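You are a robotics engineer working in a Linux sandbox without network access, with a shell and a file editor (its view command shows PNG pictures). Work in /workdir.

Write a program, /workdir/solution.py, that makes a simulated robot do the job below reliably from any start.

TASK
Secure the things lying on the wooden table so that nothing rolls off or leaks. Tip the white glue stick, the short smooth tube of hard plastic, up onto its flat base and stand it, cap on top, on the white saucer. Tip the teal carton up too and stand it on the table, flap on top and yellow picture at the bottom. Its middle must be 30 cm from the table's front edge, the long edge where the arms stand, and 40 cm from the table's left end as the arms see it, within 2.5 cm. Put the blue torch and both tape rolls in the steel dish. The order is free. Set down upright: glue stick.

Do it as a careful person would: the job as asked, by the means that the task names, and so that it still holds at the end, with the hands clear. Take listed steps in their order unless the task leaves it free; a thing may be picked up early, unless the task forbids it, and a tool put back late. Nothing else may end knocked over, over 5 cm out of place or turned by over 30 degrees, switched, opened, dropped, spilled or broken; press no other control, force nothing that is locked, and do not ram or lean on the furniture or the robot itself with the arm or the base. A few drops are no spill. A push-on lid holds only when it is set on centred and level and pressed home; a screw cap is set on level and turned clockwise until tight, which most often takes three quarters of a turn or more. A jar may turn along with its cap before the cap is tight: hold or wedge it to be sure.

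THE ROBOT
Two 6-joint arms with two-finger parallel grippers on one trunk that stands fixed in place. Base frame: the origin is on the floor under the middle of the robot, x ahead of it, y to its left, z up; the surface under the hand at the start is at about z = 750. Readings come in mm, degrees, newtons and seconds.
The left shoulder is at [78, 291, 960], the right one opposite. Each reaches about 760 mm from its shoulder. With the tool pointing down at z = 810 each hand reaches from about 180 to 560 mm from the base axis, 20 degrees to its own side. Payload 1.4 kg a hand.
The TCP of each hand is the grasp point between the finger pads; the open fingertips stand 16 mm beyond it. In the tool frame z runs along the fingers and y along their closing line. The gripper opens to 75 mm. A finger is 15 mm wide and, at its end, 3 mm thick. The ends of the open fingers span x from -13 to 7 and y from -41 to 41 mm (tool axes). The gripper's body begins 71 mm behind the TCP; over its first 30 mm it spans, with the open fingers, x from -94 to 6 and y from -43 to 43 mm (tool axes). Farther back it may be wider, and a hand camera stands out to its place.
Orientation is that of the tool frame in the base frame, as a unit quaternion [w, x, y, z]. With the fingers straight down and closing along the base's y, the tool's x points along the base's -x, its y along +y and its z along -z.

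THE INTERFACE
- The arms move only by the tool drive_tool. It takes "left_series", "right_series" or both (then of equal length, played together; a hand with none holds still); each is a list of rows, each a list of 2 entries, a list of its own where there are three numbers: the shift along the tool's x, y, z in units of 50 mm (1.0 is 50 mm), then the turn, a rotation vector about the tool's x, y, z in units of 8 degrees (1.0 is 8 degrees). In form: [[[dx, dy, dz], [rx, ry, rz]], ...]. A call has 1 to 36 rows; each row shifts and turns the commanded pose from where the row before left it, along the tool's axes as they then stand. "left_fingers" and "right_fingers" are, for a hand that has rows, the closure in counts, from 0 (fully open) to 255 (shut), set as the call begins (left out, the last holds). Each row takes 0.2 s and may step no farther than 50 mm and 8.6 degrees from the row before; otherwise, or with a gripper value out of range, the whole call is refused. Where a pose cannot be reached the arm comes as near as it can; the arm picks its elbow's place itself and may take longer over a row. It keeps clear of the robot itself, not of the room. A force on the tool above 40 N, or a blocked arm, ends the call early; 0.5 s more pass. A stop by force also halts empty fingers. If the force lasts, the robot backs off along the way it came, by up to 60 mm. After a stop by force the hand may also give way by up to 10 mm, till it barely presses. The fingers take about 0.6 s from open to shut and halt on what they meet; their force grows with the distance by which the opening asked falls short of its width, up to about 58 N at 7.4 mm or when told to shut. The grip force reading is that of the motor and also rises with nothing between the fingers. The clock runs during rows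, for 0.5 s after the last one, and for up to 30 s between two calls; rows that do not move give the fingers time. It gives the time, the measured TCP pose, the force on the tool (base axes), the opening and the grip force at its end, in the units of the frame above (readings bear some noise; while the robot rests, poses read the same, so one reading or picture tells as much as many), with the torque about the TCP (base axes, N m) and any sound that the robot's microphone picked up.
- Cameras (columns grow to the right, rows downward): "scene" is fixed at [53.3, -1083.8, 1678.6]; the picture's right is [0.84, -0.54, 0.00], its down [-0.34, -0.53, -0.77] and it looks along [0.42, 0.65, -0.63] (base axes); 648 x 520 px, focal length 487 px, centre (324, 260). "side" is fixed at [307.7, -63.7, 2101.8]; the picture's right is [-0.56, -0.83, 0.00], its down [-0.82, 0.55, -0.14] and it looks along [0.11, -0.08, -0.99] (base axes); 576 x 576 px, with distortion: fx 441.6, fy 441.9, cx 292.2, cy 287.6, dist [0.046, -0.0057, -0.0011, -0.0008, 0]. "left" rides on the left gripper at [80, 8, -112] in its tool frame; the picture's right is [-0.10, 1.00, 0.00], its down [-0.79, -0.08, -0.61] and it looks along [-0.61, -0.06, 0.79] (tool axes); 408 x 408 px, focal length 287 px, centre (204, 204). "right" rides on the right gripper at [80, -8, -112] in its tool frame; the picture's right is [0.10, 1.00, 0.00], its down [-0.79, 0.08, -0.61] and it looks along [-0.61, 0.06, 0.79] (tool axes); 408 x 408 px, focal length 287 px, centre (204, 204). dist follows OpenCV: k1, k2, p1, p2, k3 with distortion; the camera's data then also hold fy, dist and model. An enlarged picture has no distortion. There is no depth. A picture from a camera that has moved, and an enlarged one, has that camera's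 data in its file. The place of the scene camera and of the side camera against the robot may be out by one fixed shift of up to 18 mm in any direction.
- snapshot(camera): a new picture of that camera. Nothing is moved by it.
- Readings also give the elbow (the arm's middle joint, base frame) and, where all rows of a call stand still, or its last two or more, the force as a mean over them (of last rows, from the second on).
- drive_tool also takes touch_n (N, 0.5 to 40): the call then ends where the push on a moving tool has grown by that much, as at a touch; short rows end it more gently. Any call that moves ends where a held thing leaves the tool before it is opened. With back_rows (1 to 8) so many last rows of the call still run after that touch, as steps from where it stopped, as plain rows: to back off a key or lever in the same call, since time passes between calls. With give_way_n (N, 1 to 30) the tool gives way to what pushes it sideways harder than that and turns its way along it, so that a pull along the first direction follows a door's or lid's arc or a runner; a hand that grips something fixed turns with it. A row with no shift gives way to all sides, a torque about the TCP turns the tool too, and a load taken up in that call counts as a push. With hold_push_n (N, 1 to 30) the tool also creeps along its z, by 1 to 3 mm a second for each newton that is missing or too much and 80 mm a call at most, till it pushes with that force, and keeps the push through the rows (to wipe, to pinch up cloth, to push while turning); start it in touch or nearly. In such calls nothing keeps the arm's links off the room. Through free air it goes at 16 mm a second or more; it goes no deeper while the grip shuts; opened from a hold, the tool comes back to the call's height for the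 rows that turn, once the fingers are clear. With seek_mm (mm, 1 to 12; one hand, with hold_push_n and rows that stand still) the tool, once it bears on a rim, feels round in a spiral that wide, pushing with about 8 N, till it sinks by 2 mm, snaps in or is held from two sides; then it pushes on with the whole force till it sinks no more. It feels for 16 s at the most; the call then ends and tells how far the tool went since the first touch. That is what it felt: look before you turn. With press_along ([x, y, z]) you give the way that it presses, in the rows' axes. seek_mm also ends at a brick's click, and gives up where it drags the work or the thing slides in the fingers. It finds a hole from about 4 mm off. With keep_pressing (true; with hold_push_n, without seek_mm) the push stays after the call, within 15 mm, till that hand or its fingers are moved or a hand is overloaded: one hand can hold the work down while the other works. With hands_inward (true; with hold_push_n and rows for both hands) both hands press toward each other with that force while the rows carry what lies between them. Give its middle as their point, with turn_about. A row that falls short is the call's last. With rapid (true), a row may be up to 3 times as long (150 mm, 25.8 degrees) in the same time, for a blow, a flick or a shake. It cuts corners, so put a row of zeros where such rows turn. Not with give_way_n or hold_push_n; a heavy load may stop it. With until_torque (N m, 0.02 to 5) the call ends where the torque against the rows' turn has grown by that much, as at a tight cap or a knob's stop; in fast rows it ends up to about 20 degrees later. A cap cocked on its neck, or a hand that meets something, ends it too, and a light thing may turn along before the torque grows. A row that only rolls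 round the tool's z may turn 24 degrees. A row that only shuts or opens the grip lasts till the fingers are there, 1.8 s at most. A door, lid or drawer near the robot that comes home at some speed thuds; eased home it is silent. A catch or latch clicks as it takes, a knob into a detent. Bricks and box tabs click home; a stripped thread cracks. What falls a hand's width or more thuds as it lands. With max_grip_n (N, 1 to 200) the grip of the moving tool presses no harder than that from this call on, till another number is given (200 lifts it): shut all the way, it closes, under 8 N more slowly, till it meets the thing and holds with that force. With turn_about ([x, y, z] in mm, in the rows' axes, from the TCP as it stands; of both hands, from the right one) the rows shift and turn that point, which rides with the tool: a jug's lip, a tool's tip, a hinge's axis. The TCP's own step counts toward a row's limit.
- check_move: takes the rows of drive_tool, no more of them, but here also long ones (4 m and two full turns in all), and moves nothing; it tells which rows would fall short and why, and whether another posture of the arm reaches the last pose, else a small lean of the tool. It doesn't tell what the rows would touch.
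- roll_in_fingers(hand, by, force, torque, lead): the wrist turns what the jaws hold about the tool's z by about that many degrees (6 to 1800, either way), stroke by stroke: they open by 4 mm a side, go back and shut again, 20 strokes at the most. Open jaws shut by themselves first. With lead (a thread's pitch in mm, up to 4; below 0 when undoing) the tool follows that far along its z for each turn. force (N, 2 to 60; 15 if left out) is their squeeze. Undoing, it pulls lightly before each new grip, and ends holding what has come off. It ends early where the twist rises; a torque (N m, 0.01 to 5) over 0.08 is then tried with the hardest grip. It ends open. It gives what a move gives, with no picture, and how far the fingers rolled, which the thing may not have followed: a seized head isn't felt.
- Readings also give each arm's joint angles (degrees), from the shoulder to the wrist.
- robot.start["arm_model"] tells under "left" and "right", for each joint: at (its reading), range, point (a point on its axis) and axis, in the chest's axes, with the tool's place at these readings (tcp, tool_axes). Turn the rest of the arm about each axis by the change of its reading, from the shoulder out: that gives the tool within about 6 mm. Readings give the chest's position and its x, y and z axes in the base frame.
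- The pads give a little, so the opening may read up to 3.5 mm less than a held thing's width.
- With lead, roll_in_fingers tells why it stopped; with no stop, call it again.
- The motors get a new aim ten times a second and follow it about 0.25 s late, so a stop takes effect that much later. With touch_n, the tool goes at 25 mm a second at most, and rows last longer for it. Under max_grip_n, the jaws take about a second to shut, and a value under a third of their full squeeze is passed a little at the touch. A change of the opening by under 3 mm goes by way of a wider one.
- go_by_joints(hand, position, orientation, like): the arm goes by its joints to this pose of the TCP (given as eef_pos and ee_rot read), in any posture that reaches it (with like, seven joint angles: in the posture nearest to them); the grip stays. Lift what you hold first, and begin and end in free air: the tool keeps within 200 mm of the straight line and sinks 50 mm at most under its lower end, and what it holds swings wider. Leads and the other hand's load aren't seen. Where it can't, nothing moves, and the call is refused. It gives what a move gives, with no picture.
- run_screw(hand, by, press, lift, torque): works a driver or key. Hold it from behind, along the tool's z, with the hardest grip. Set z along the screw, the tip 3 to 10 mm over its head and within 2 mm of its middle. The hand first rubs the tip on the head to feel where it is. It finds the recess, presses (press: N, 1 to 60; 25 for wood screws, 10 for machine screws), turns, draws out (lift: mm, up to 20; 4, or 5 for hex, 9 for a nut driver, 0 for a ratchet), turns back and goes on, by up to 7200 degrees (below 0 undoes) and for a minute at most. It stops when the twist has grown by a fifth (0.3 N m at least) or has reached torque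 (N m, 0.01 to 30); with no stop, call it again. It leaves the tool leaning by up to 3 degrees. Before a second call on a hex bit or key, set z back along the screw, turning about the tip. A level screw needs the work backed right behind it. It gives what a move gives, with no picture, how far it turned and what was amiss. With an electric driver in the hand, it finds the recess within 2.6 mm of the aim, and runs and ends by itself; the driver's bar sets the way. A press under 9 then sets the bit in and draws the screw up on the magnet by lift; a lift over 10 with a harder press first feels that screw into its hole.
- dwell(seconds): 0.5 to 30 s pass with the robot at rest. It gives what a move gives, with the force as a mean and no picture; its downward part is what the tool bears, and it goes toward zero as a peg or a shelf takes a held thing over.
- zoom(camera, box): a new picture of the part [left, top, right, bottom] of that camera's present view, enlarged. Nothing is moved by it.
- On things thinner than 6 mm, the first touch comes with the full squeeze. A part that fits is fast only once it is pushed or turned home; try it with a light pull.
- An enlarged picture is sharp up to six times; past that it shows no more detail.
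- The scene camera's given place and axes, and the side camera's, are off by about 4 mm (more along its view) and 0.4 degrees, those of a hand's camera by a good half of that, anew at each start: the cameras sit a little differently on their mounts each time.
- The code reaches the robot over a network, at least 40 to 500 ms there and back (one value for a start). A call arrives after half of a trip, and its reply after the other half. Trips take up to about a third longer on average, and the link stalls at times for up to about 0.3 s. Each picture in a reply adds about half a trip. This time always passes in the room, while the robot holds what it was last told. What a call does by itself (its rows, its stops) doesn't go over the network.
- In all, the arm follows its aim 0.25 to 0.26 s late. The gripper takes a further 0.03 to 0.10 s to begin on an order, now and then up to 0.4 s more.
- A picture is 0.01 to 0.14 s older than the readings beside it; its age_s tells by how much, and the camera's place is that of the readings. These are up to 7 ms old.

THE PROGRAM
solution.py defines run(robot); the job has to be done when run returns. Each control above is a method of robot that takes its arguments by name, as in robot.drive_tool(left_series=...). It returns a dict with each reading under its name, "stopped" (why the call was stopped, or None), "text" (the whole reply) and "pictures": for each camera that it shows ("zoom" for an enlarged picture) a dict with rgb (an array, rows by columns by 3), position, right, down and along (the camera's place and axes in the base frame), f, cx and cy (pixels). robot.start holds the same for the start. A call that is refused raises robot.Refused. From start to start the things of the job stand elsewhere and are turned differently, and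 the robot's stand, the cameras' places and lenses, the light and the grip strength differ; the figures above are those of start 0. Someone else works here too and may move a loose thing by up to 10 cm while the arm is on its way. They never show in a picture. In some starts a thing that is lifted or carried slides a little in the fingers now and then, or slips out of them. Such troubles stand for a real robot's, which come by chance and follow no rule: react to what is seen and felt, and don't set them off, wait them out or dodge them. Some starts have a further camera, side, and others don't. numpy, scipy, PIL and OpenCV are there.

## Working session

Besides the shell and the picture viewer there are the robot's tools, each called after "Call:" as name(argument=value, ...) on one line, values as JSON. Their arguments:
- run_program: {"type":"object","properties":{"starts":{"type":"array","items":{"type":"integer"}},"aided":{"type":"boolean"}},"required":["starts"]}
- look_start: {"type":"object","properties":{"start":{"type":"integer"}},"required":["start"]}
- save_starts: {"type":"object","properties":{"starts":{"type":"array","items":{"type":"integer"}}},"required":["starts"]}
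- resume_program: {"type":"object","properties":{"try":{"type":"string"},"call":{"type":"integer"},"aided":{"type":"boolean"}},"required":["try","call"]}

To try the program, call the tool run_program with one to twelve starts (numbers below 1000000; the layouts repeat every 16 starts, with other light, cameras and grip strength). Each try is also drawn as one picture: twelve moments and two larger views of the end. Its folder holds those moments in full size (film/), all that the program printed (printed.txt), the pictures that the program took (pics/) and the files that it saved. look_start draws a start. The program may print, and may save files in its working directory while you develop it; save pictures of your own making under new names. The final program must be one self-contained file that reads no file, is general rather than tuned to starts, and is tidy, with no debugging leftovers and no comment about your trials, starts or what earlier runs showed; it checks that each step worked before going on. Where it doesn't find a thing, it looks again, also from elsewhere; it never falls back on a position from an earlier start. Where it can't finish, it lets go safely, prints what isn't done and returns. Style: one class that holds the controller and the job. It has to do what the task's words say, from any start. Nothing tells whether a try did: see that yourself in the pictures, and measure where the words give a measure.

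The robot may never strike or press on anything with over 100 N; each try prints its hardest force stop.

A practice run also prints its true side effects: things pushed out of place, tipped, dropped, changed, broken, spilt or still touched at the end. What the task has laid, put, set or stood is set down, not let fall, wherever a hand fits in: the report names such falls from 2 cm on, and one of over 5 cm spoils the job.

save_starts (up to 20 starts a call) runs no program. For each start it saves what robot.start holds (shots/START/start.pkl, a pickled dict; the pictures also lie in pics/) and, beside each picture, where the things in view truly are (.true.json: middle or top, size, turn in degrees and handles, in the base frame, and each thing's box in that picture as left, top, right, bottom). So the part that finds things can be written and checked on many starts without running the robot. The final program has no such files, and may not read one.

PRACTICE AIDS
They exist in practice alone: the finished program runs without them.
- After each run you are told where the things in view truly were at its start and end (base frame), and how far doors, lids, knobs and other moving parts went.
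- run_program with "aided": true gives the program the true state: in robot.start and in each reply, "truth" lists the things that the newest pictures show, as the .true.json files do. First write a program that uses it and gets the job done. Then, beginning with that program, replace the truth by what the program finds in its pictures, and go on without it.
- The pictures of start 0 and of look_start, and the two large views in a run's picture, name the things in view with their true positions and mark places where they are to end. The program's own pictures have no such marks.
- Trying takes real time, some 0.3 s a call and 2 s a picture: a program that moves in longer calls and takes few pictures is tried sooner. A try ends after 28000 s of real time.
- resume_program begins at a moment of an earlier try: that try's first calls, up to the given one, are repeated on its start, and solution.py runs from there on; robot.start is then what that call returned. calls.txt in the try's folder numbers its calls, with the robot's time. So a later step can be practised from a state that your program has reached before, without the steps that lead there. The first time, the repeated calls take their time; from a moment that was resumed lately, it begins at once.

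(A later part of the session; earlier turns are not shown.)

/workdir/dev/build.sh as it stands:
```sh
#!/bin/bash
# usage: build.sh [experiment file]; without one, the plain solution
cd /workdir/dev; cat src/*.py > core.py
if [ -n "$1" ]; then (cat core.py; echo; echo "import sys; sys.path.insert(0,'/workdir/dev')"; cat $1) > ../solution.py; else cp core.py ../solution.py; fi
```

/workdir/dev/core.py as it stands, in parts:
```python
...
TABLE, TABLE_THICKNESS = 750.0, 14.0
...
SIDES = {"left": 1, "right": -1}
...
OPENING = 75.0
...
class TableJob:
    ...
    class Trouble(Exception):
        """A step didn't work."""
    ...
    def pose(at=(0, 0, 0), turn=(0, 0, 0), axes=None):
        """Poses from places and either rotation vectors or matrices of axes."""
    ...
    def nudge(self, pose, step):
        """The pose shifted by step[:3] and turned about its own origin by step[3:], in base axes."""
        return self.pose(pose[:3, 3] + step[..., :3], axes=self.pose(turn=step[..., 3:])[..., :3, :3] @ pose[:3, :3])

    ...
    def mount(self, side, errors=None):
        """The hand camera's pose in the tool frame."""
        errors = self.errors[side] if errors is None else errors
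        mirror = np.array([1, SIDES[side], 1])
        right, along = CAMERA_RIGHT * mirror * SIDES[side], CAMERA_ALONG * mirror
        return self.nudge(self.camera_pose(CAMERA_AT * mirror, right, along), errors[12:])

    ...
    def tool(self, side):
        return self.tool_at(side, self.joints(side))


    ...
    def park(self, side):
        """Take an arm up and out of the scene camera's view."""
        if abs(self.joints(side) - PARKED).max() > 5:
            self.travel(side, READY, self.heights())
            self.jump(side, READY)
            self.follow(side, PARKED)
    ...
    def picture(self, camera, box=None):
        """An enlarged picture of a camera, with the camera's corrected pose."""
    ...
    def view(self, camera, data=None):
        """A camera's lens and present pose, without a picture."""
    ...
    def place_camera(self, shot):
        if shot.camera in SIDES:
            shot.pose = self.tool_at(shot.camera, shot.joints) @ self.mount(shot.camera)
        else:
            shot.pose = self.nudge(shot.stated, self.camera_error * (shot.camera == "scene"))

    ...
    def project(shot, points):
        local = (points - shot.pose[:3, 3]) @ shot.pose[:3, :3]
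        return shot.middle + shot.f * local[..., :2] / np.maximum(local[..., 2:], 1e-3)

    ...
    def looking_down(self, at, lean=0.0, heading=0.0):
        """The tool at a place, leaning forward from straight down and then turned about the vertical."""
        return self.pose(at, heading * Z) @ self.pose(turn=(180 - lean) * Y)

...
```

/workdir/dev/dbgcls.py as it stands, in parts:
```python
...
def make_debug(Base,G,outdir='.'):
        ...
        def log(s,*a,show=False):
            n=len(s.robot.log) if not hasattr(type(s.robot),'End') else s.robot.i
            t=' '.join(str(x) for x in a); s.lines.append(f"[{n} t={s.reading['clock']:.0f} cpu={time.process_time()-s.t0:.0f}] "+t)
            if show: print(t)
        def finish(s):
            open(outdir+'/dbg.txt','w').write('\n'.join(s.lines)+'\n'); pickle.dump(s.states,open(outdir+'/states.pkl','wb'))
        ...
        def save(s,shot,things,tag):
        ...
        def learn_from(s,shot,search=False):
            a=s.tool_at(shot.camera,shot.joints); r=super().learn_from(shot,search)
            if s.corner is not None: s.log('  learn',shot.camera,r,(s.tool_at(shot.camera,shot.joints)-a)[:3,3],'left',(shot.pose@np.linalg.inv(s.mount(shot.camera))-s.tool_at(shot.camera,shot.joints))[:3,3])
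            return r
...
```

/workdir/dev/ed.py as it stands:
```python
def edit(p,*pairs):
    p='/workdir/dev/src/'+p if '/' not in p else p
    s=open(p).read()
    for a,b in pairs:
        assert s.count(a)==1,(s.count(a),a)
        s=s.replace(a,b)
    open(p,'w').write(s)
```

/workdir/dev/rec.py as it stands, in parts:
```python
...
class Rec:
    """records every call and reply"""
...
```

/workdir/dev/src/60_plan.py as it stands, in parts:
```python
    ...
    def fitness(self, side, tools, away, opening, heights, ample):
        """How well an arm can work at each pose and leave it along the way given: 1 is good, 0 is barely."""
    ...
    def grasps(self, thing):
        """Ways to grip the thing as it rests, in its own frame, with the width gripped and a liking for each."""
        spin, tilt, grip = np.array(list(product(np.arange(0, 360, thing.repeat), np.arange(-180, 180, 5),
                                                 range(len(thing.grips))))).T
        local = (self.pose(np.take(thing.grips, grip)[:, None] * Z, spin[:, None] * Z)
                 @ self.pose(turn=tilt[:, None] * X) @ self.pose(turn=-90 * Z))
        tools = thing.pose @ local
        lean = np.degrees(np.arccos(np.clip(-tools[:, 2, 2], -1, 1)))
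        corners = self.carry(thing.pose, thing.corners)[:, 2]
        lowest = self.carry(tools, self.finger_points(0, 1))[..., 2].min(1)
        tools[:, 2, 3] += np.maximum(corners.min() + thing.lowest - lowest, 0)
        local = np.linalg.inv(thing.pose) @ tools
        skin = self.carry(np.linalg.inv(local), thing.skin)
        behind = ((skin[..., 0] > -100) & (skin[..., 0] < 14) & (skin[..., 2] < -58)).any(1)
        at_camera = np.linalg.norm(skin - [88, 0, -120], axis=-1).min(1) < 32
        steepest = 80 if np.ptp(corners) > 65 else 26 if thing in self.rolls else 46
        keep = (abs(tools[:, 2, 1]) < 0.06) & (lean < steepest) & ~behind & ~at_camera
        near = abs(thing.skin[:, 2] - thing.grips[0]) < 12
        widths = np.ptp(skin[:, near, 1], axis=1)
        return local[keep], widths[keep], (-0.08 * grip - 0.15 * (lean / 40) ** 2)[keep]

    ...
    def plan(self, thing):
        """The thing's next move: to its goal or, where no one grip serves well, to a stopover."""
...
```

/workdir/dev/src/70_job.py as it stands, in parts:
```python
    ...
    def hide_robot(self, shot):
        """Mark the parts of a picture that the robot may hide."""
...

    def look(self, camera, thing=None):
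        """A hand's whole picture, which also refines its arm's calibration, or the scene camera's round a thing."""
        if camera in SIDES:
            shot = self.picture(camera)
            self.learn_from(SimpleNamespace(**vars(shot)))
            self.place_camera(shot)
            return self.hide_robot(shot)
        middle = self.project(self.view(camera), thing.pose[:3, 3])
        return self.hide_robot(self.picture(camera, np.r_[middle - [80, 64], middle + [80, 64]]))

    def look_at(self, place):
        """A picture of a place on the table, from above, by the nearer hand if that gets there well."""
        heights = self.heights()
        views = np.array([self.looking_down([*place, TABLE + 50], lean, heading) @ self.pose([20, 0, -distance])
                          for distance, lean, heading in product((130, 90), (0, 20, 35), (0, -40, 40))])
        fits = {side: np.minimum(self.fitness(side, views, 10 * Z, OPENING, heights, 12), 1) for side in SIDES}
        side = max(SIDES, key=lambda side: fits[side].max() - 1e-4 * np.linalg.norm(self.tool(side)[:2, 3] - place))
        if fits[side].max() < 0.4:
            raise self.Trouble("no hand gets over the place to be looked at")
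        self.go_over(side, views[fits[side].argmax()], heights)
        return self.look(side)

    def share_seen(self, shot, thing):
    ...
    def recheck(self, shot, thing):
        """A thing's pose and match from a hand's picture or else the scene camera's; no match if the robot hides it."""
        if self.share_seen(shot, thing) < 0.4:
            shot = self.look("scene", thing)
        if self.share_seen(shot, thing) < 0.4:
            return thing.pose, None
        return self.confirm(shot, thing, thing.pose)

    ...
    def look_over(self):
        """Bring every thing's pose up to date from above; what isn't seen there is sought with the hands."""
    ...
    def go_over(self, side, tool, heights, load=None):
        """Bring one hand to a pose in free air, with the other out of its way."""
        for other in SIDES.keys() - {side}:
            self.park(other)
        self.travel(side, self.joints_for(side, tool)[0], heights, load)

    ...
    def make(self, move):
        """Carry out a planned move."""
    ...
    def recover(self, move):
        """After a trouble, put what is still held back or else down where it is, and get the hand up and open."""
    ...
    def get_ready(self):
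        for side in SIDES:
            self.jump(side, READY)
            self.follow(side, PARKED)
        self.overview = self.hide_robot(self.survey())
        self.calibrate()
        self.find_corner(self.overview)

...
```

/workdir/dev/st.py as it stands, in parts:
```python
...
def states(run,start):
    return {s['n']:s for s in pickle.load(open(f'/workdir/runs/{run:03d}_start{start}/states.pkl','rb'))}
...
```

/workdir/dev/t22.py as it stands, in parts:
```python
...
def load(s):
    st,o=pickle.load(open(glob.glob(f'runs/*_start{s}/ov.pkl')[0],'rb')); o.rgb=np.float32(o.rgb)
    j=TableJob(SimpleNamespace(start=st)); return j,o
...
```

View /workdir/pics/t.png

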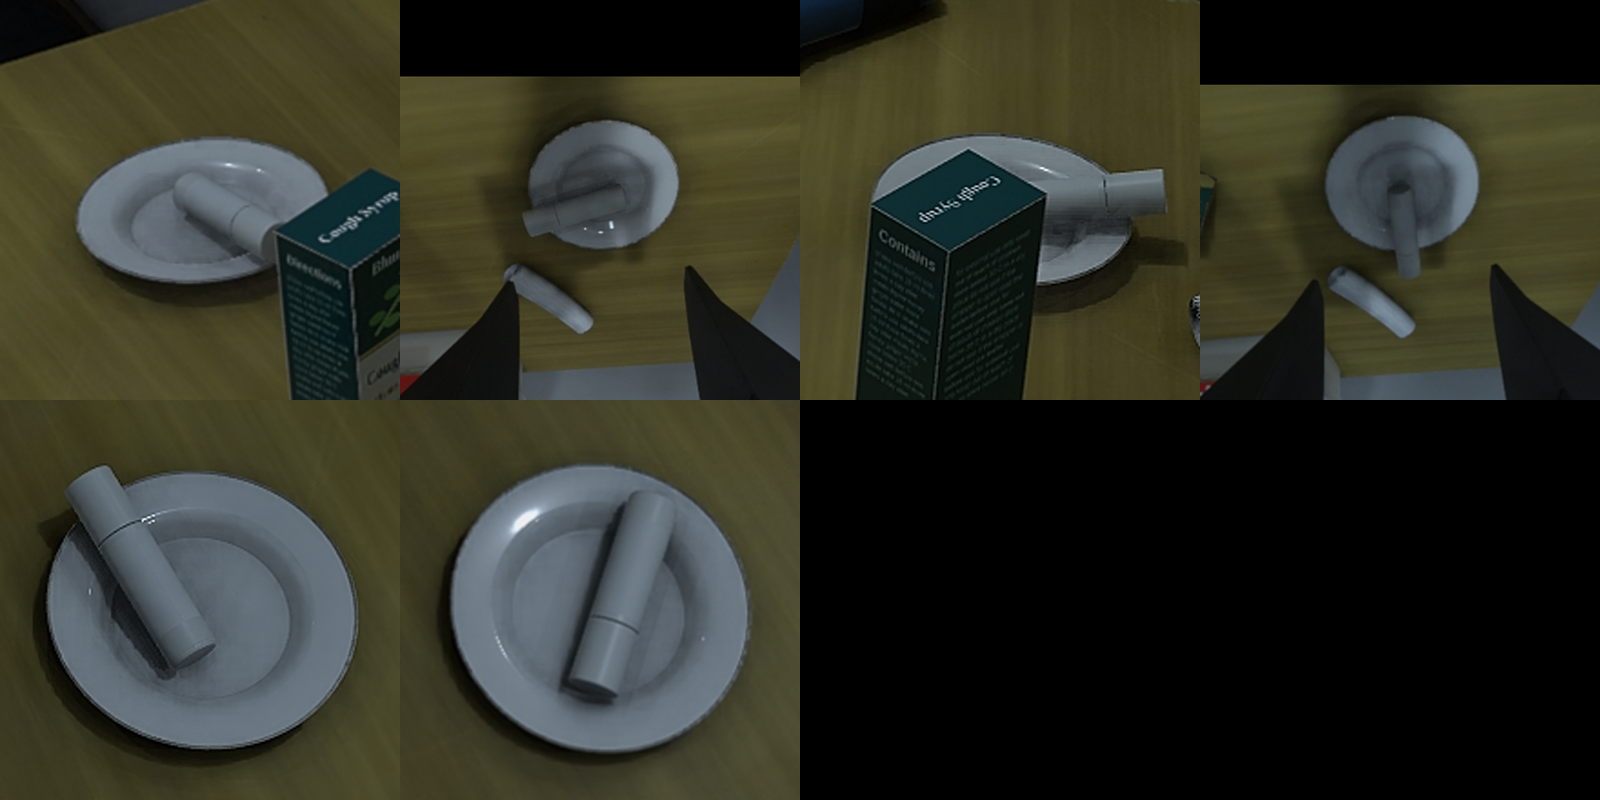

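```bash
cd /workdir/dev; python3 - <<'E'
import pickle
L=pickle.load(open('/workdir/runs/014_start4/log.pkl','rb'))
for t in L[-1][2]['truth']:
    if 'glue' in t['name'] or 'saucer' in t['name']: print(t)
E
cat > e.py <<'E'
from ed import edit
edit('60_plan.py',('''        tools[:, 2, 3] += np.maximum(corners.min() + thing.lowest - lowest, 0)
''','''        underside = np.maximum(corners.min(), tools[:, 2, 3] - thing.half.max())
        tools[:, 2, 3] += np.maximum(underside + thing.lowest - lowest, 0)
'''))
edit('70_job.py',('''    def look(self, camera, thing=None):
        """A hand's whole picture, which also refines its arm's calibration, or the scene camera's round a thing."""
        if camera in SIDES:
            shot = self.picture(camera)
            self.learn_from(SimpleNamespace(**vars(shot)))
            self.place_camera(shot)
            return self.hide_robot(shot)
        middle = self.project(self.view(camera), thing.pose[:3, 3])
        return self.hide_robot(self.picture(camera, np.r_[middle - [80, 64], middle + [80, 64]]))

    def look_at(self, place):
        """A picture of a place on the table, from above, by the nearer hand if that gets there well."""
        heights = self.heights()
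        views = np.array([self.looking_down([*place, TABLE + 50], lean, heading) @ self.pose([20, 0, -distance])
                          for distance, lean, heading in product((130, 90), (0, 20, 35), (0, -40, 40))])
        fits = {side: np.minimum(self.fitness(side, views, 10 * Z, OPENING, heights, 12), 1) for side in SIDES}
        side = max(SIDES, key=lambda side: fits[side].max() - 1e-4 * np.linalg.norm(self.tool(side)[:2, 3] - place))
        if fits[side].max() < 0.4:
            raise self.Trouble("no hand gets over the place to be looked at")
        self.go_over(side, views[fits[side].argmax()], heights)
        return self.look(side)
''','''    def look(self, side):
        """A hand's whole picture, which also refines its arm's calibration."""
        shot = self.picture(side)
        self.learn_from(SimpleNamespace(**vars(shot)))
        self.place_camera(shot)
        return self.hide_robot(shot)

    def close_up(self, camera, thing, reach=150):
        """An enlarged picture of what is within a reach of a thing."""
        whole, place = self.view(camera), thing.pose[:3, 3] + 25 * Z
        middle, half = self.project(whole, place), whole.f * reach / np.linalg.norm(place - whole.pose[:3, 3])
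        return self.hide_robot(self.picture(camera, np.r_[middle - half, middle + half]))

    def look_at(self, place, unlike=None):
        """A hand's picture of a place on the table: from above if it can be, or else from far off an earlier one."""
        heights = self.heights()
        views = np.array([self.looking_down([*place, TABLE + 50], lean, heading) @ self.pose([20, 0, -distance])
                          for distance, lean, heading in product((130, 90), (0, 20, 35), (0, -40, 40))])
        fits = {}
        for side in SIDES:
            fits[side] = np.minimum(self.fitness(side, views, 10 * Z, OPENING, heights, 12), 1)
            fits[side] -= 1e-4 * np.linalg.norm(self.tool(side)[:2, 3] - place)
            if unlike:
                apart = np.linalg.norm((views @ self.mount(side) - unlike.pose)[:, :3, 3], axis=1)
                fits[side] += 0.003 * apart * (fits[side] > 0.4)
        side = max(SIDES, key=lambda side: fits[side].max())
        if fits[side].max() < 0.35:
            raise self.Trouble("no hand gets over the place to be looked at")
        self.go_over(side, views[fits[side].argmax()], heights)
        return self.look(side)
'''),('''shot = self.look("scene", thing)''','''shot = self.close_up("scene", thing)'''))
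E
python3 e.py
cat > dbgs.py <<'E'
from rec import Rec
from dbgcls import make_debug
def run(robot):
    import traceback
    D=make_debug(TableJob,globals())
    rng=np.random.default_rng(int(abs(robot.start['left_eef_pos'][0])*10))
    class F(D):
        tilt=0
        def heldpic(s,*a): pass
        def set_down(s,move,goal,leeway=np.inf):
            t=move.thing
            if move.final and leeway<99 and s.tilt:
                y=(goal@move.grasp)[:3,1]
                g=s.nudge(goal,np.r_[*rng.uniform(-8,8,2),1,y*s.tilt])
                super().set_down(move,g,30); t.pose=goal
            else: super().set_down(move,goal,leeway)
        def collect(s,tag):
            place=s.saucer.pose[:2,3]; T={}
            def keep(sh,kind):
                s.save(sh,[s.saucer],tag+' '+kind); tr=s.robot.log[-1][2].get('truth'); s.states[-1]['truth']=tr
                T.update({t['name']:t for t in tr if 'centre' in t})
            a=s.look_at(place); keep(s.close_up(a.camera,s.saucer,85),'a'); s.states[-1]['whole']=np.uint8(a.rgb)
            b=s.look_at(place,a); keep(s.close_up(b.camera,s.saucer,85),'b')
            for k in SIDES: s.park(k)
            keep(s.close_up('scene',s.saucer,85),'s')
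            return T
        def work(s):
            s.get_ready(); s.look_over(); T=s.collect('empty')
            off=s.saucer.pose[:3,3]*[1,1,0]-np.array(T['saucer']['centre'])*[1,1,0]
            for k,tilt in enumerate((rng.choice([-1,1])*rng.uniform(17,25),rng.choice([-1,1])*rng.uniform(17,25),0)):
                s.tilt=tilt
                for _ in range(5):
                    m=s.plan(s.stick)
                    if m is None: print('no plan'); return
                    try:
                        s.make(m)
                        if m.final: break
                    except s.Trouble as e: print(e); s.recover(m); s.stick.pose=m.origin
                    for k in SIDES: s.park(k)
                T=s.collect('lying' if tilt else 'standing')
                g=T['glue stick']; print('truth',np.round(g['centre']),g.get('tilt'),g.get('yaw'),T.get('glue stick cap',{}).get('centre'))
                s.saucer.pose[:2,3]=(np.array(T['saucer']['centre'])+off)[:2]
                c=np.array(g['centre']); z=np.array(T['glue stick cap']['centre'])-c; z/=np.linalg.norm(z)
                if z[2]>0.9: break
                y=np.cross(Z,z); y/=np.linalg.norm(y)
                s.stick.pose=s.pose(c+off+4.3*z,axes=np.c_[np.cross(y,z),y,z]); s.stick.stopovers=0
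    R=Rec(robot); j=F(R)
    try: j.work()
    except Exception: print(traceback.format_exc()[-900:])
    finally: R.save(); j.finish()
E
./build.sh dbgs.py
```

```text
{'name': 'glue stick', 'centre': [520.0, 202.0, 769.0], 'size': [20.0, 20.0, 73.0], 'yaw': 139.0, 'tilt': 95, 'foot_top_z': [752.0, 787.0]}
{'name': 'saucer', 'top': [533.0, 203.0, 755.0], 'size': [57.0, 57.0], 'yaw': 8.0}
```

```bash
cd /workdir/dev; cat > e.py <<'E'
s=open('dbgs.py').read()
s=s.replace("T.update({t['name']:t for t in tr if 'centre' in t})","T.update({t['name']:t for t in tr if 'centre' in t and t['name']!='saucer' or 'top' in t})")
s=s.replace("T['saucer']['centre']","T['saucer']['top']").replace(",T.get('glue stick cap',{}).get('centre')","")
s=s.replace("z=np.array(T['glue stick cap']['centre'])-c; z/=np.linalg.norm(z)","a,b=np.radians([g.get('tilt',0),g['yaw']-90]); z=np.array([np.sin(a)*np.cos(b),np.sin(a)*np.sin(b),np.cos(a)])")
open('dbgs.py','w').write(s)
E
python3 e.py; ./build.sh dbgs.py; cp core.py core15.py
```

```text
(no output)
```

Call:
run_program(starts=[3,4,6,7,8,9], aided=true)

```text
start 3: the program ran to its end; ended at 246 s after 94 calls; force stops 0; side effects: none; picture: runs/015_start3/film.png
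truly, at the start (base frame, mm): glue stick middle [364.0, 168.0, 760.0], turned -90.0 degrees; saucer top [587.0, 167.0, 755.0], turned 11.0 degrees; cough syrup carton middle [450.0, 51.0, 771.0], turned 0.0 degrees; table top top [765.0, -200.0, 750.0], turned -90.0 degrees; pocket torch middle [486.0, 326.0, 767.0], turned 107.0 degrees; dressing dish top [380.0, -200.0, 754.0], turned -93.0 degrees; plaster tape roll middle [391.0, 107.0, 762.0], turned -89.0 degrees; plaster tape roll middle [321.0, -36.0, 762.0], turned -115.0 degrees; glue stick cap middle [332.0, 168.0, 760.0], turned -90.0 degrees; carton flap middle [450.0, 123.0, 771.0], turned to -0.0 degrees (shut 0.0, open 88.0); torch switch middle [486.0, 328.0, 784.0], slid to 0.0 (shut 0.0, open 8.0); steel dressing dish middle [380.0, -200.0, 769.0], turned -93.0 degrees; saucer middle [587.0, 167.0, 759.0], turned 11.0 degrees; long wrapped bandage middle [616.0, -216.0, 762.0]
truly, at the end (base frame, mm): glue stick middle [599.0, 140.0, 772.0], turned 15.0 degrees; saucer top [587.0, 167.0, 755.0], turned 11.0 degrees; cough syrup carton middle [450.0, 51.0, 771.0], turned 0.0 degrees; table top top [765.0, -200.0, 750.0], turned -90.0 degrees; pocket torch middle [486.0, 326.0, 767.0], turned 107.0 degrees; dressing dish top [380.0, -200.0, 754.0], turned -93.0 degrees; plaster tape roll middle [391.0, 107.0, 762.0], turned -89.0 degrees; plaster tape roll middle [321.0, -36.0, 762.0], turned -115.0 degrees
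truly, parts that move: carton flap turns from 0 (shut) to 88 (open) degrees: -0 at the start, -0 to -0 on the way, -0 at the end; torch switch slides from 0 (shut) to 8 (open) mm: 0 at the start, 0 to 0 on the way, 0 at the end; red latch turns from 0 (shut) to 70 (open) degrees: 0 at the start, 0 to 0 on the way, 0 at the end; clear case lid turns from 0 (shut) to 95 (open) degrees: -0 at the start, -0 to -0 on the way, -0 at the end; first-aid box lid turns from 0 (shut) to 90 (open) degrees: -0 at the start, -0 to -0 on the way, -0 at the end
corner [289.7 403.5 750. ] -0.18 sights 12
glue  l goal v1.13 lean 35>55 [588. 172. 796.]
truth [599. 140. 772.] 78 15.0
no plan

start 4: the program ran to its end; ended at 925 s after 348 calls; force stops 1, the hardest at 48 N; side effects: none; picture: runs/015_start4/film.png
truly, at the start (base frame, mm): glue stick middle [314.0, 168.0, 760.0], turned -90.0 degrees; saucer top [533.0, 203.0, 755.0], turned 8.0 degrees; cough syrup carton middle [400.0, 51.0, 771.0], turned 0.0 degrees; table top top [715.0, -200.0, 750.0], turned -90.0 degrees; pocket torch middle [398.0, 359.0, 767.0], turned -27.0 degrees; dressing dish top [411.0, -116.0, 754.0], turned -9.0 degrees; plaster tape roll middle [327.0, 122.0, 762.0], turned 4.0 degrees; plaster tape roll middle [296.0, -14.0, 762.0], turned 3.0 degrees; steel dressing dish middle [411.0, -116.0, 769.0], turned -9.0 degrees; carton flap middle [400.0, 123.0, 771.0], turned to -0.0 degrees (shut 0.0, open 88.0); glue stick cap middle [282.0, 168.0, 760.0], turned -90.0 degrees; torch switch middle [400.0, 358.0, 784.0], slid to 0.0 (shut 0.0, open 8.0); saucer middle [533.0, 203.0, 759.0], turned 8.0 degrees; long wrapped bandage middle [566.0, -216.0, 762.0]
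truly, at the end (base frame, mm): glue stick middle [385.0, 203.0, 760.0], turned 150.0 degrees; saucer top [533.0, 203.0, 755.0], turned 8.0 degrees; cough syrup carton middle [382.0, 30.0, 771.0], turned 12.0 degrees; table top top [715.0, -200.0, 750.0], turned -90.0 degrees; pocket torch middle [398.0, 359.0, 767.0], turned -27.0 degrees; dressing dish top [411.0, -116.0, 754.0], turned -9.0 degrees; plaster tape roll middle [322.0, 100.0, 762.0], turned 7.0 degrees; plaster tape roll middle [296.0, -14.0, 762.0], turned 3.0 degrees
truly, parts that move: carton flap turns from 0 (shut) to 88 (open) degrees: -0 at the start, -0 to -0 on the way, -0 at the end; torch switch slides from 0 (shut) to 8 (open) mm: 0 at the start, 0 to 0 on the way, 0 at the end; clear case lid turns from 0 (shut) to 95 (open) degrees: -0 at the start, -0 to -0 on the way, -0 at the end; red latch turns from 0 (shut) to 70 (open) degrees: 0 at the start, 0 to 0 on the way, 0 at the end
corner [240.7 396.9 750. ] 0.3 sights 12
glue  r goal v0.99 lean 25>65 [528. 203. 796.]
the glue stick doesn't come to rest where it should
glue  r goal v0.23 lean 25>65 [528. 203. 796.]
the glue stick doesn't come to rest where it should
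glue  l stop v0.18 lean 0>0 [312. 217. 760.]
glue  l goal v1.36 lean 30>60 [528. 203. 796.]
the left arm stopped: stopped in row 5 (left hand): the force on the tool passed its limit at 48 N (the readings are from after the stop); the commanded pose is now the measured one
glue  l goal v1.25 lean 45>45 [528. 203. 796.]
truth [540. 227. 771.] 79 159.0
glue  l goal v0.46 lean 24>55 [528. 203. 796.]
the fingers don't get round the glue stick
glue  l goal v0.10 lean 29>50 [528. 203. 796.]
truth [520. 171. 772.] 77 136.0
glue  l stop v-0.10 lean 28>15 [372. 188. 760.]
glue  l goal v1.36 lean 30>60 [528. 203. 796.]
the glue stick isn't where it was
glue  l goal v0.99 lean 25>65 [528. 203. 796.]
the glue stick isn't where it was
glue  l stop v0.90 lean 0>0 [312. 217. 760.]
the glue stick isn't where it was
glue  l stop v0.90 lean 0>0 [312. 217. 760.]
the glue stick isn't where it was
truth [385. 203. 760.] 90 150.0

start 6: the program ran to its end; ended at 233 s after 93 calls; force stops 0; side effects: none; picture: runs/015_start6/film.png
truly, at the start (base frame, mm): glue stick middle [364.0, 168.0, 760.0], turned -90.0 degrees; saucer top [623.0, 219.0, 755.0], turned -45.0 degrees; cough syrup carton middle [450.0, 51.0, 771.0], turned 0.0 degrees; table top top [765.0, -200.0, 750.0], turned -90.0 degrees; pocket torch middle [392.0, 330.0, 767.0], turned 161.0 degrees; dressing dish top [439.0, -253.0, 754.0], turned -165.0 degrees; plaster tape roll middle [360.0, 42.0, 762.0], turned -31.0 degrees; plaster tape roll middle [321.0, -116.0, 762.0], turned -16.0 degrees; glue stick cap middle [332.0, 168.0, 760.0], turned -90.0 degrees; carton flap middle [450.0, 123.0, 771.0], turned to -0.0 degrees (shut 0.0, open 88.0); torch switch middle [390.0, 330.0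, 784.0], slid to 0.0 (shut 0.0, open 8.0); steel dressing dish middle [439.0, -253.0, 769.0], turned -165.0 degrees; saucer middle [623.0, 219.0, 759.0], turned -45.0 degrees
truly, at the end (base frame, mm): glue stick middle [631.0, 241.0, 771.0], turned 156.0 degrees; saucer top [623.0, 219.0, 755.0], turned -45.0 degrees; cough syrup carton middle [450.0, 51.0, 771.0], turned 0.0 degrees; table top top [765.0, -200.0, 750.0], turned -90.0 degrees; pocket torch middle [392.0, 330.0, 767.0], turned 161.0 degrees; dressing dish top [439.0, -253.0, 754.0], turned -165.0 degrees; plaster tape roll middle [360.0, 42.0, 762.0], turned -31.0 degrees; plaster tape roll middle [321.0, -116.0, 762.0], turned -16.0 degrees
truly, parts that move: carton flap turns from 0 (shut) to 88 (open) degrees: -0 at the start, -0 to -0 on the way, -0 at the end; torch switch slides from 0 (shut) to 8 (open) mm: 0 at the start, 0 to 0 on the way, 0 at the end; red latch turns from 0 (shut) to 70 (open) degrees: 0 at the start, 0 to 0 on the way, 0 at the end; clear case lid turns from 0 (shut) to 95 (open) degrees: -0 at the start, -0 to -0 on the way, -0 at the end; first-aid box lid turns from 0 (shut) to 90 (open) degrees: -0 at the start, -0 to -0 on the way, -0 at the end
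corner [303.1 392.1 750. ] -0.17 sights 12
glue  l goal v1.13 lean 35>55 [624. 220. 796.]
truth [631. 241. 771.] 79 156.0
no plan

start 7: the program ran to its end; ended at 853 s after 412 calls; force stops 0; side effects: none; picture: runs/015_start7/film.png
truly, at the start (base frame, mm): glue stick middle [414.0, 118.0, 760.0], turned -90.0 degrees; saucer top [631.0, 123.0, 755.0], turned 6.0 degrees; cough syrup carton middle [500.0, 1.0, 771.0], turned 0.0 degrees; table top top [815.0, -250.0, 750.0], turned -90.0 degrees; pocket torch middle [527.0, 241.0, 767.0], turned 16.0 degrees; dressing dish top [465.0, -264.0, 754.0], turned -72.0 degrees; plaster tape roll middle [382.0, 35.0, 762.0], turned 65.0 degrees; plaster tape roll middle [385.0, -69.0, 762.0], turned 138.0 degrees; glue stick cap middle [382.0, 118.0, 760.0], turned -90.0 degrees; carton flap middle [500.0, 73.0, 771.0], turned to -0.0 degrees (shut 0.0, open 88.0); steel dressing dish middle [465.0, -264.0, 769.0], turned -72.0 degrees; torch switch middle [530.0, 241.0, 784.0], slid to 0.0 (shut 0.0, open 8.0); saucer middle [631.0, 123.0, 759.0], turned 6.0 degrees; long wrapped bandage middle [666.0, -266.0, 762.0]
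truly, at the end (base frame, mm): glue stick middle [638.0, 119.0, 791.0], turned 69.0 degrees; saucer top [630.0, 123.0, 755.0], turned 7.0 degrees; cough syrup carton middle [500.0, 1.0, 771.0], turned 0.0 degrees; table top top [815.0, -250.0, 750.0], turned -90.0 degrees; pocket torch middle [525.0, 249.0, 767.0], turned 21.0 degrees; dressing dish top [465.0, -264.0, 754.0], turned -72.0 degrees; plaster tape roll middle [391.0, 32.0, 762.0], turned 66.0 degrees; plaster tape roll middle [385.0, -69.0, 762.0], turned 138.0 degrees
truly, parts that move: carton flap turns from 0 (shut) to 88 (open) degrees: -0 at the start, -0 to -0 on the way, -0 at the end; torch switch slides from 0 (shut) to 8 (open) mm: 0 at the start, 0 to 0 on the way, -0 at the end; red latch turns from 0 (shut) to 70 (open) degrees: 0 at the start, 0 to 0 on the way, 0 at the end; clear case lid turns from 0 (shut) to 95 (open) degrees: -0 at the start, -0 to -0 on the way, -0 at the end
corner [347.3 354.2 750. ] -0.07 sights 12
glue  l goal v0.87 lean 35>55 [626. 117. 796.]
the glue stick doesn't come to rest where it should
glue  l goal v0.78 lean 35>55 [626. 117. 796.]
the glue stick doesn't come to rest where it should
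glue  l stop v0.87 lean 0>0 [417. 204. 760.]
glue  l goal v1.36 lean 30>60 [631. 125. 796.]
truth [647. 118. 771.] 80 93.0
glue  l stop v-0.34 lean 40>30 [417. 114. 760.]
glue  l goal v1.14 lean 30>60 [631. 125. 796.]
the glue stick doesn't come to rest where it should
glue  l goal v0.78 lean 25>65 [631. 125. 796.]
the glue stick doesn't come to rest where it should
glue  l stop v0.90 lean 0>0 [417. 204. 760.]
glue  l goal v1.36 lean 30>60 [631. 125. 796.]
the glue stick doesn't come to rest where it should
truth [425. 205. 760.] 90 -14.0
glue  l goal v0.99 lean 25>65 [630. 125. 796.]
truth [638. 119. 791.] 0 69.0

start 8: the program ran to its end; ended at 484 s after 190 calls; force stops 0; side effects: none; picture: runs/015_start8/film.png
truly, at the start (base frame, mm): glue stick middle [314.0, 68.0, 760.0], turned -90.0 degrees; saucer top [569.0, 51.0, 755.0], turned -176.0 degrees; cough syrup carton middle [400.0, -49.0, 771.0], turned 0.0 degrees; table top top [715.0, -300.0, 750.0], turned -90.0 degrees; pocket torch middle [454.0, 213.0, 767.0], turned 123.0 degrees; dressing dish top [412.0, -321.0, 754.0], turned 1.0 degrees; plaster tape roll middle [321.0, -71.0, 762.0], turned 63.0 degrees; plaster tape roll middle [271.0, -250.0, 762.0], turned 155.0 degrees; glue stick cap middle [282.0, 68.0, 760.0], turned -90.0 degrees; carton flap middle [400.0, 23.0, 771.0], turned to -0.0 degrees (shut 0.0, open 88.0); steel dressing dish middle [412.0, -321.0, 769.0], turned 1.0 degrees; torch switch middle [452.0, 215.0, 784.0], slid to 0.0 (shut 0.0, open 8.0); long wrapped bandage middle [566.0, -316.0, 762.0]; saucer middle [569.0, 51.0, 759.0], turned -176.0 degrees; torn foil wrapper middle [662.0, -369.0, 753.0]; paper scrap middle [628.0,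 -433.0, 754.0]
truly, at the end (base frame, mm): glue stick middle [570.0, 66.0, 771.0], turned 175.0 degrees; saucer top [569.0, 50.0, 755.0], turned -177.0 degrees; cough syrup carton middle [400.0, -49.0, 771.0], turned 0.0 degrees; table top top [715.0, -300.0, 750.0], turned -90.0 degrees; pocket torch middle [454.0, 213.0, 767.0], turned 123.0 degrees; dressing dish top [412.0, -321.0, 754.0], turned 1.0 degrees; plaster tape roll middle [321.0, -71.0, 762.0], turned 63.0 degrees; plaster tape roll middle [271.0, -250.0, 762.0], turned 155.0 degrees
truly, parts that move: carton flap turns from 0 (shut) to 88 (open) degrees: -0 at the start, -0 to -0 on the way, -0 at the end; torch switch slides from 0 (shut) to 8 (open) mm: 0 at the start, 0 to 0 on the way, 0 at the end; red latch turns from 0 (shut) to 70 (open) degrees: 0 at the start, 0 to 0 on the way, 0 at the end; first-aid box lid turns from 0 (shut) to 90 (open) degrees: -0 at the start, -0 to -0 on the way, -0 at the end
corner [255.4 302.5 750. ] -0.71 sights 12
glue  l stop v0.91 lean 0>0 [353.  91. 760.]
glue  r goal v1.36 lean 30>60 [569.  48. 796.]
the glue stick doesn't come to rest where it should
glue  l goal v1.33 lean 35>55 [569.  48. 796.]
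truth [558.  25. 772.] 79 -5.0
glue  r goal v-0.07 lean 44>35 [565.  40. 796.]
truth [570.  66. 771.] 81 175.0
no plan

start 9: the program ran to its end; ended at 533 s after 224 calls; force stops 0; side effects: none; picture: runs/015_start9/film.png
truly, at the start (base frame, mm): glue stick middle [364.0, 168.0, 760.0], turned -90.0 degrees; saucer top [575.0, 172.0, 755.0], turned -87.0 degrees; cough syrup carton middle [450.0, 51.0, 771.0], turned 0.0 degrees; table top top [765.0, -200.0, 750.0], turned -90.0 degrees; pocket torch middle [422.0, 305.0, 767.0], turned -106.0 degrees; dressing dish top [492.0, -276.0, 754.0], turned -79.0 degrees; plaster tape roll middle [349.0, 20.0, 762.0], turned 32.0 degrees; plaster tape roll middle [357.0, 90.0, 762.0], turned -140.0 degrees; glue stick cap middle [332.0, 168.0, 760.0], turned -90.0 degrees; carton flap middle [450.0, 123.0, 771.0], turned to -0.0 degrees (shut 0.0, open 88.0); torch switch middle [422.0, 302.0, 784.0], slid to 0.0 (shut 0.0, open 8.0); saucer middle [575.0, 172.0, 759.0], turned -87.0 degrees; steel dressing dish middle [492.0, -276.0, 769.0], turned -79.0 degrees
truly, at the end (base frame, mm): glue stick middle [519.0, 268.0, 760.0], turned 1.0 degrees; saucer top [578.0, 172.0, 755.0], turned -92.0 degrees; cough syrup carton middle [450.0, 51.0, 771.0], turned 0.0 degrees; table top top [765.0, -200.0, 750.0], turned -90.0 degrees; pocket torch middle [422.0, 305.0, 767.0], turned -106.0 degrees; dressing dish top [492.0, -276.0, 754.0], turned -79.0 degrees; plaster tape roll middle [349.0, 20.0, 762.0], turned 32.0 degrees; plaster tape roll middle [357.0, 90.0, 762.0], turned -140.0 degrees
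truly, parts that move: carton flap turns from 0 (shut) to 88 (open) degrees: -0 at the start, -0 to -0 on the way, -0 at the end; torch switch slides from 0 (shut) to 8 (open) mm: 0 at the start, 0 to 0 on the way, 0 at the end; red latch turns from 0 (shut) to 70 (open) degrees: 0 at the start, 0 to 0 on the way, 0 at the end; clear case lid turns from 0 (shut) to 95 (open) degrees: -0 at the start, -0 to -0 on the way, -0 at the end; first-aid box lid turns from 0 (shut) to 90 (open) degrees: -0 at the start, -0 to -0 on the way, -0 at the end
corner [297.8 406.4 750. ] 0.32 sights 12
glue  l goal v1.33 lean 35>55 [578. 178. 796.]
truth [584. 142. 772.] 78 10.0
glue  l stop v-0.28 lean 12>0 [459. 197. 760.]
glue  l goal v1.33 lean 35>55 [578. 178. 796.]
truth [569. 200. 772.] 78 10.0
glue  l stop v0.44 lean 37>25 [518. 288. 760.]
glue  l goal v1.33 lean 35>55 [581. 178. 796.]
the glue stick isn't where it was
glue  l goal v1.08 lean 30>60 [581. 178. 796.]
the glue stick isn't where it was
glue  l goal v0.99 lean 25>65 [581. 178. 796.]
the glue stick isn't where it was
glue  l goal v0.94 lean 35>55 [581. 178. 796.]
the glue stick isn't where it was
truth [519. 268. 760.] 90 1.0
```

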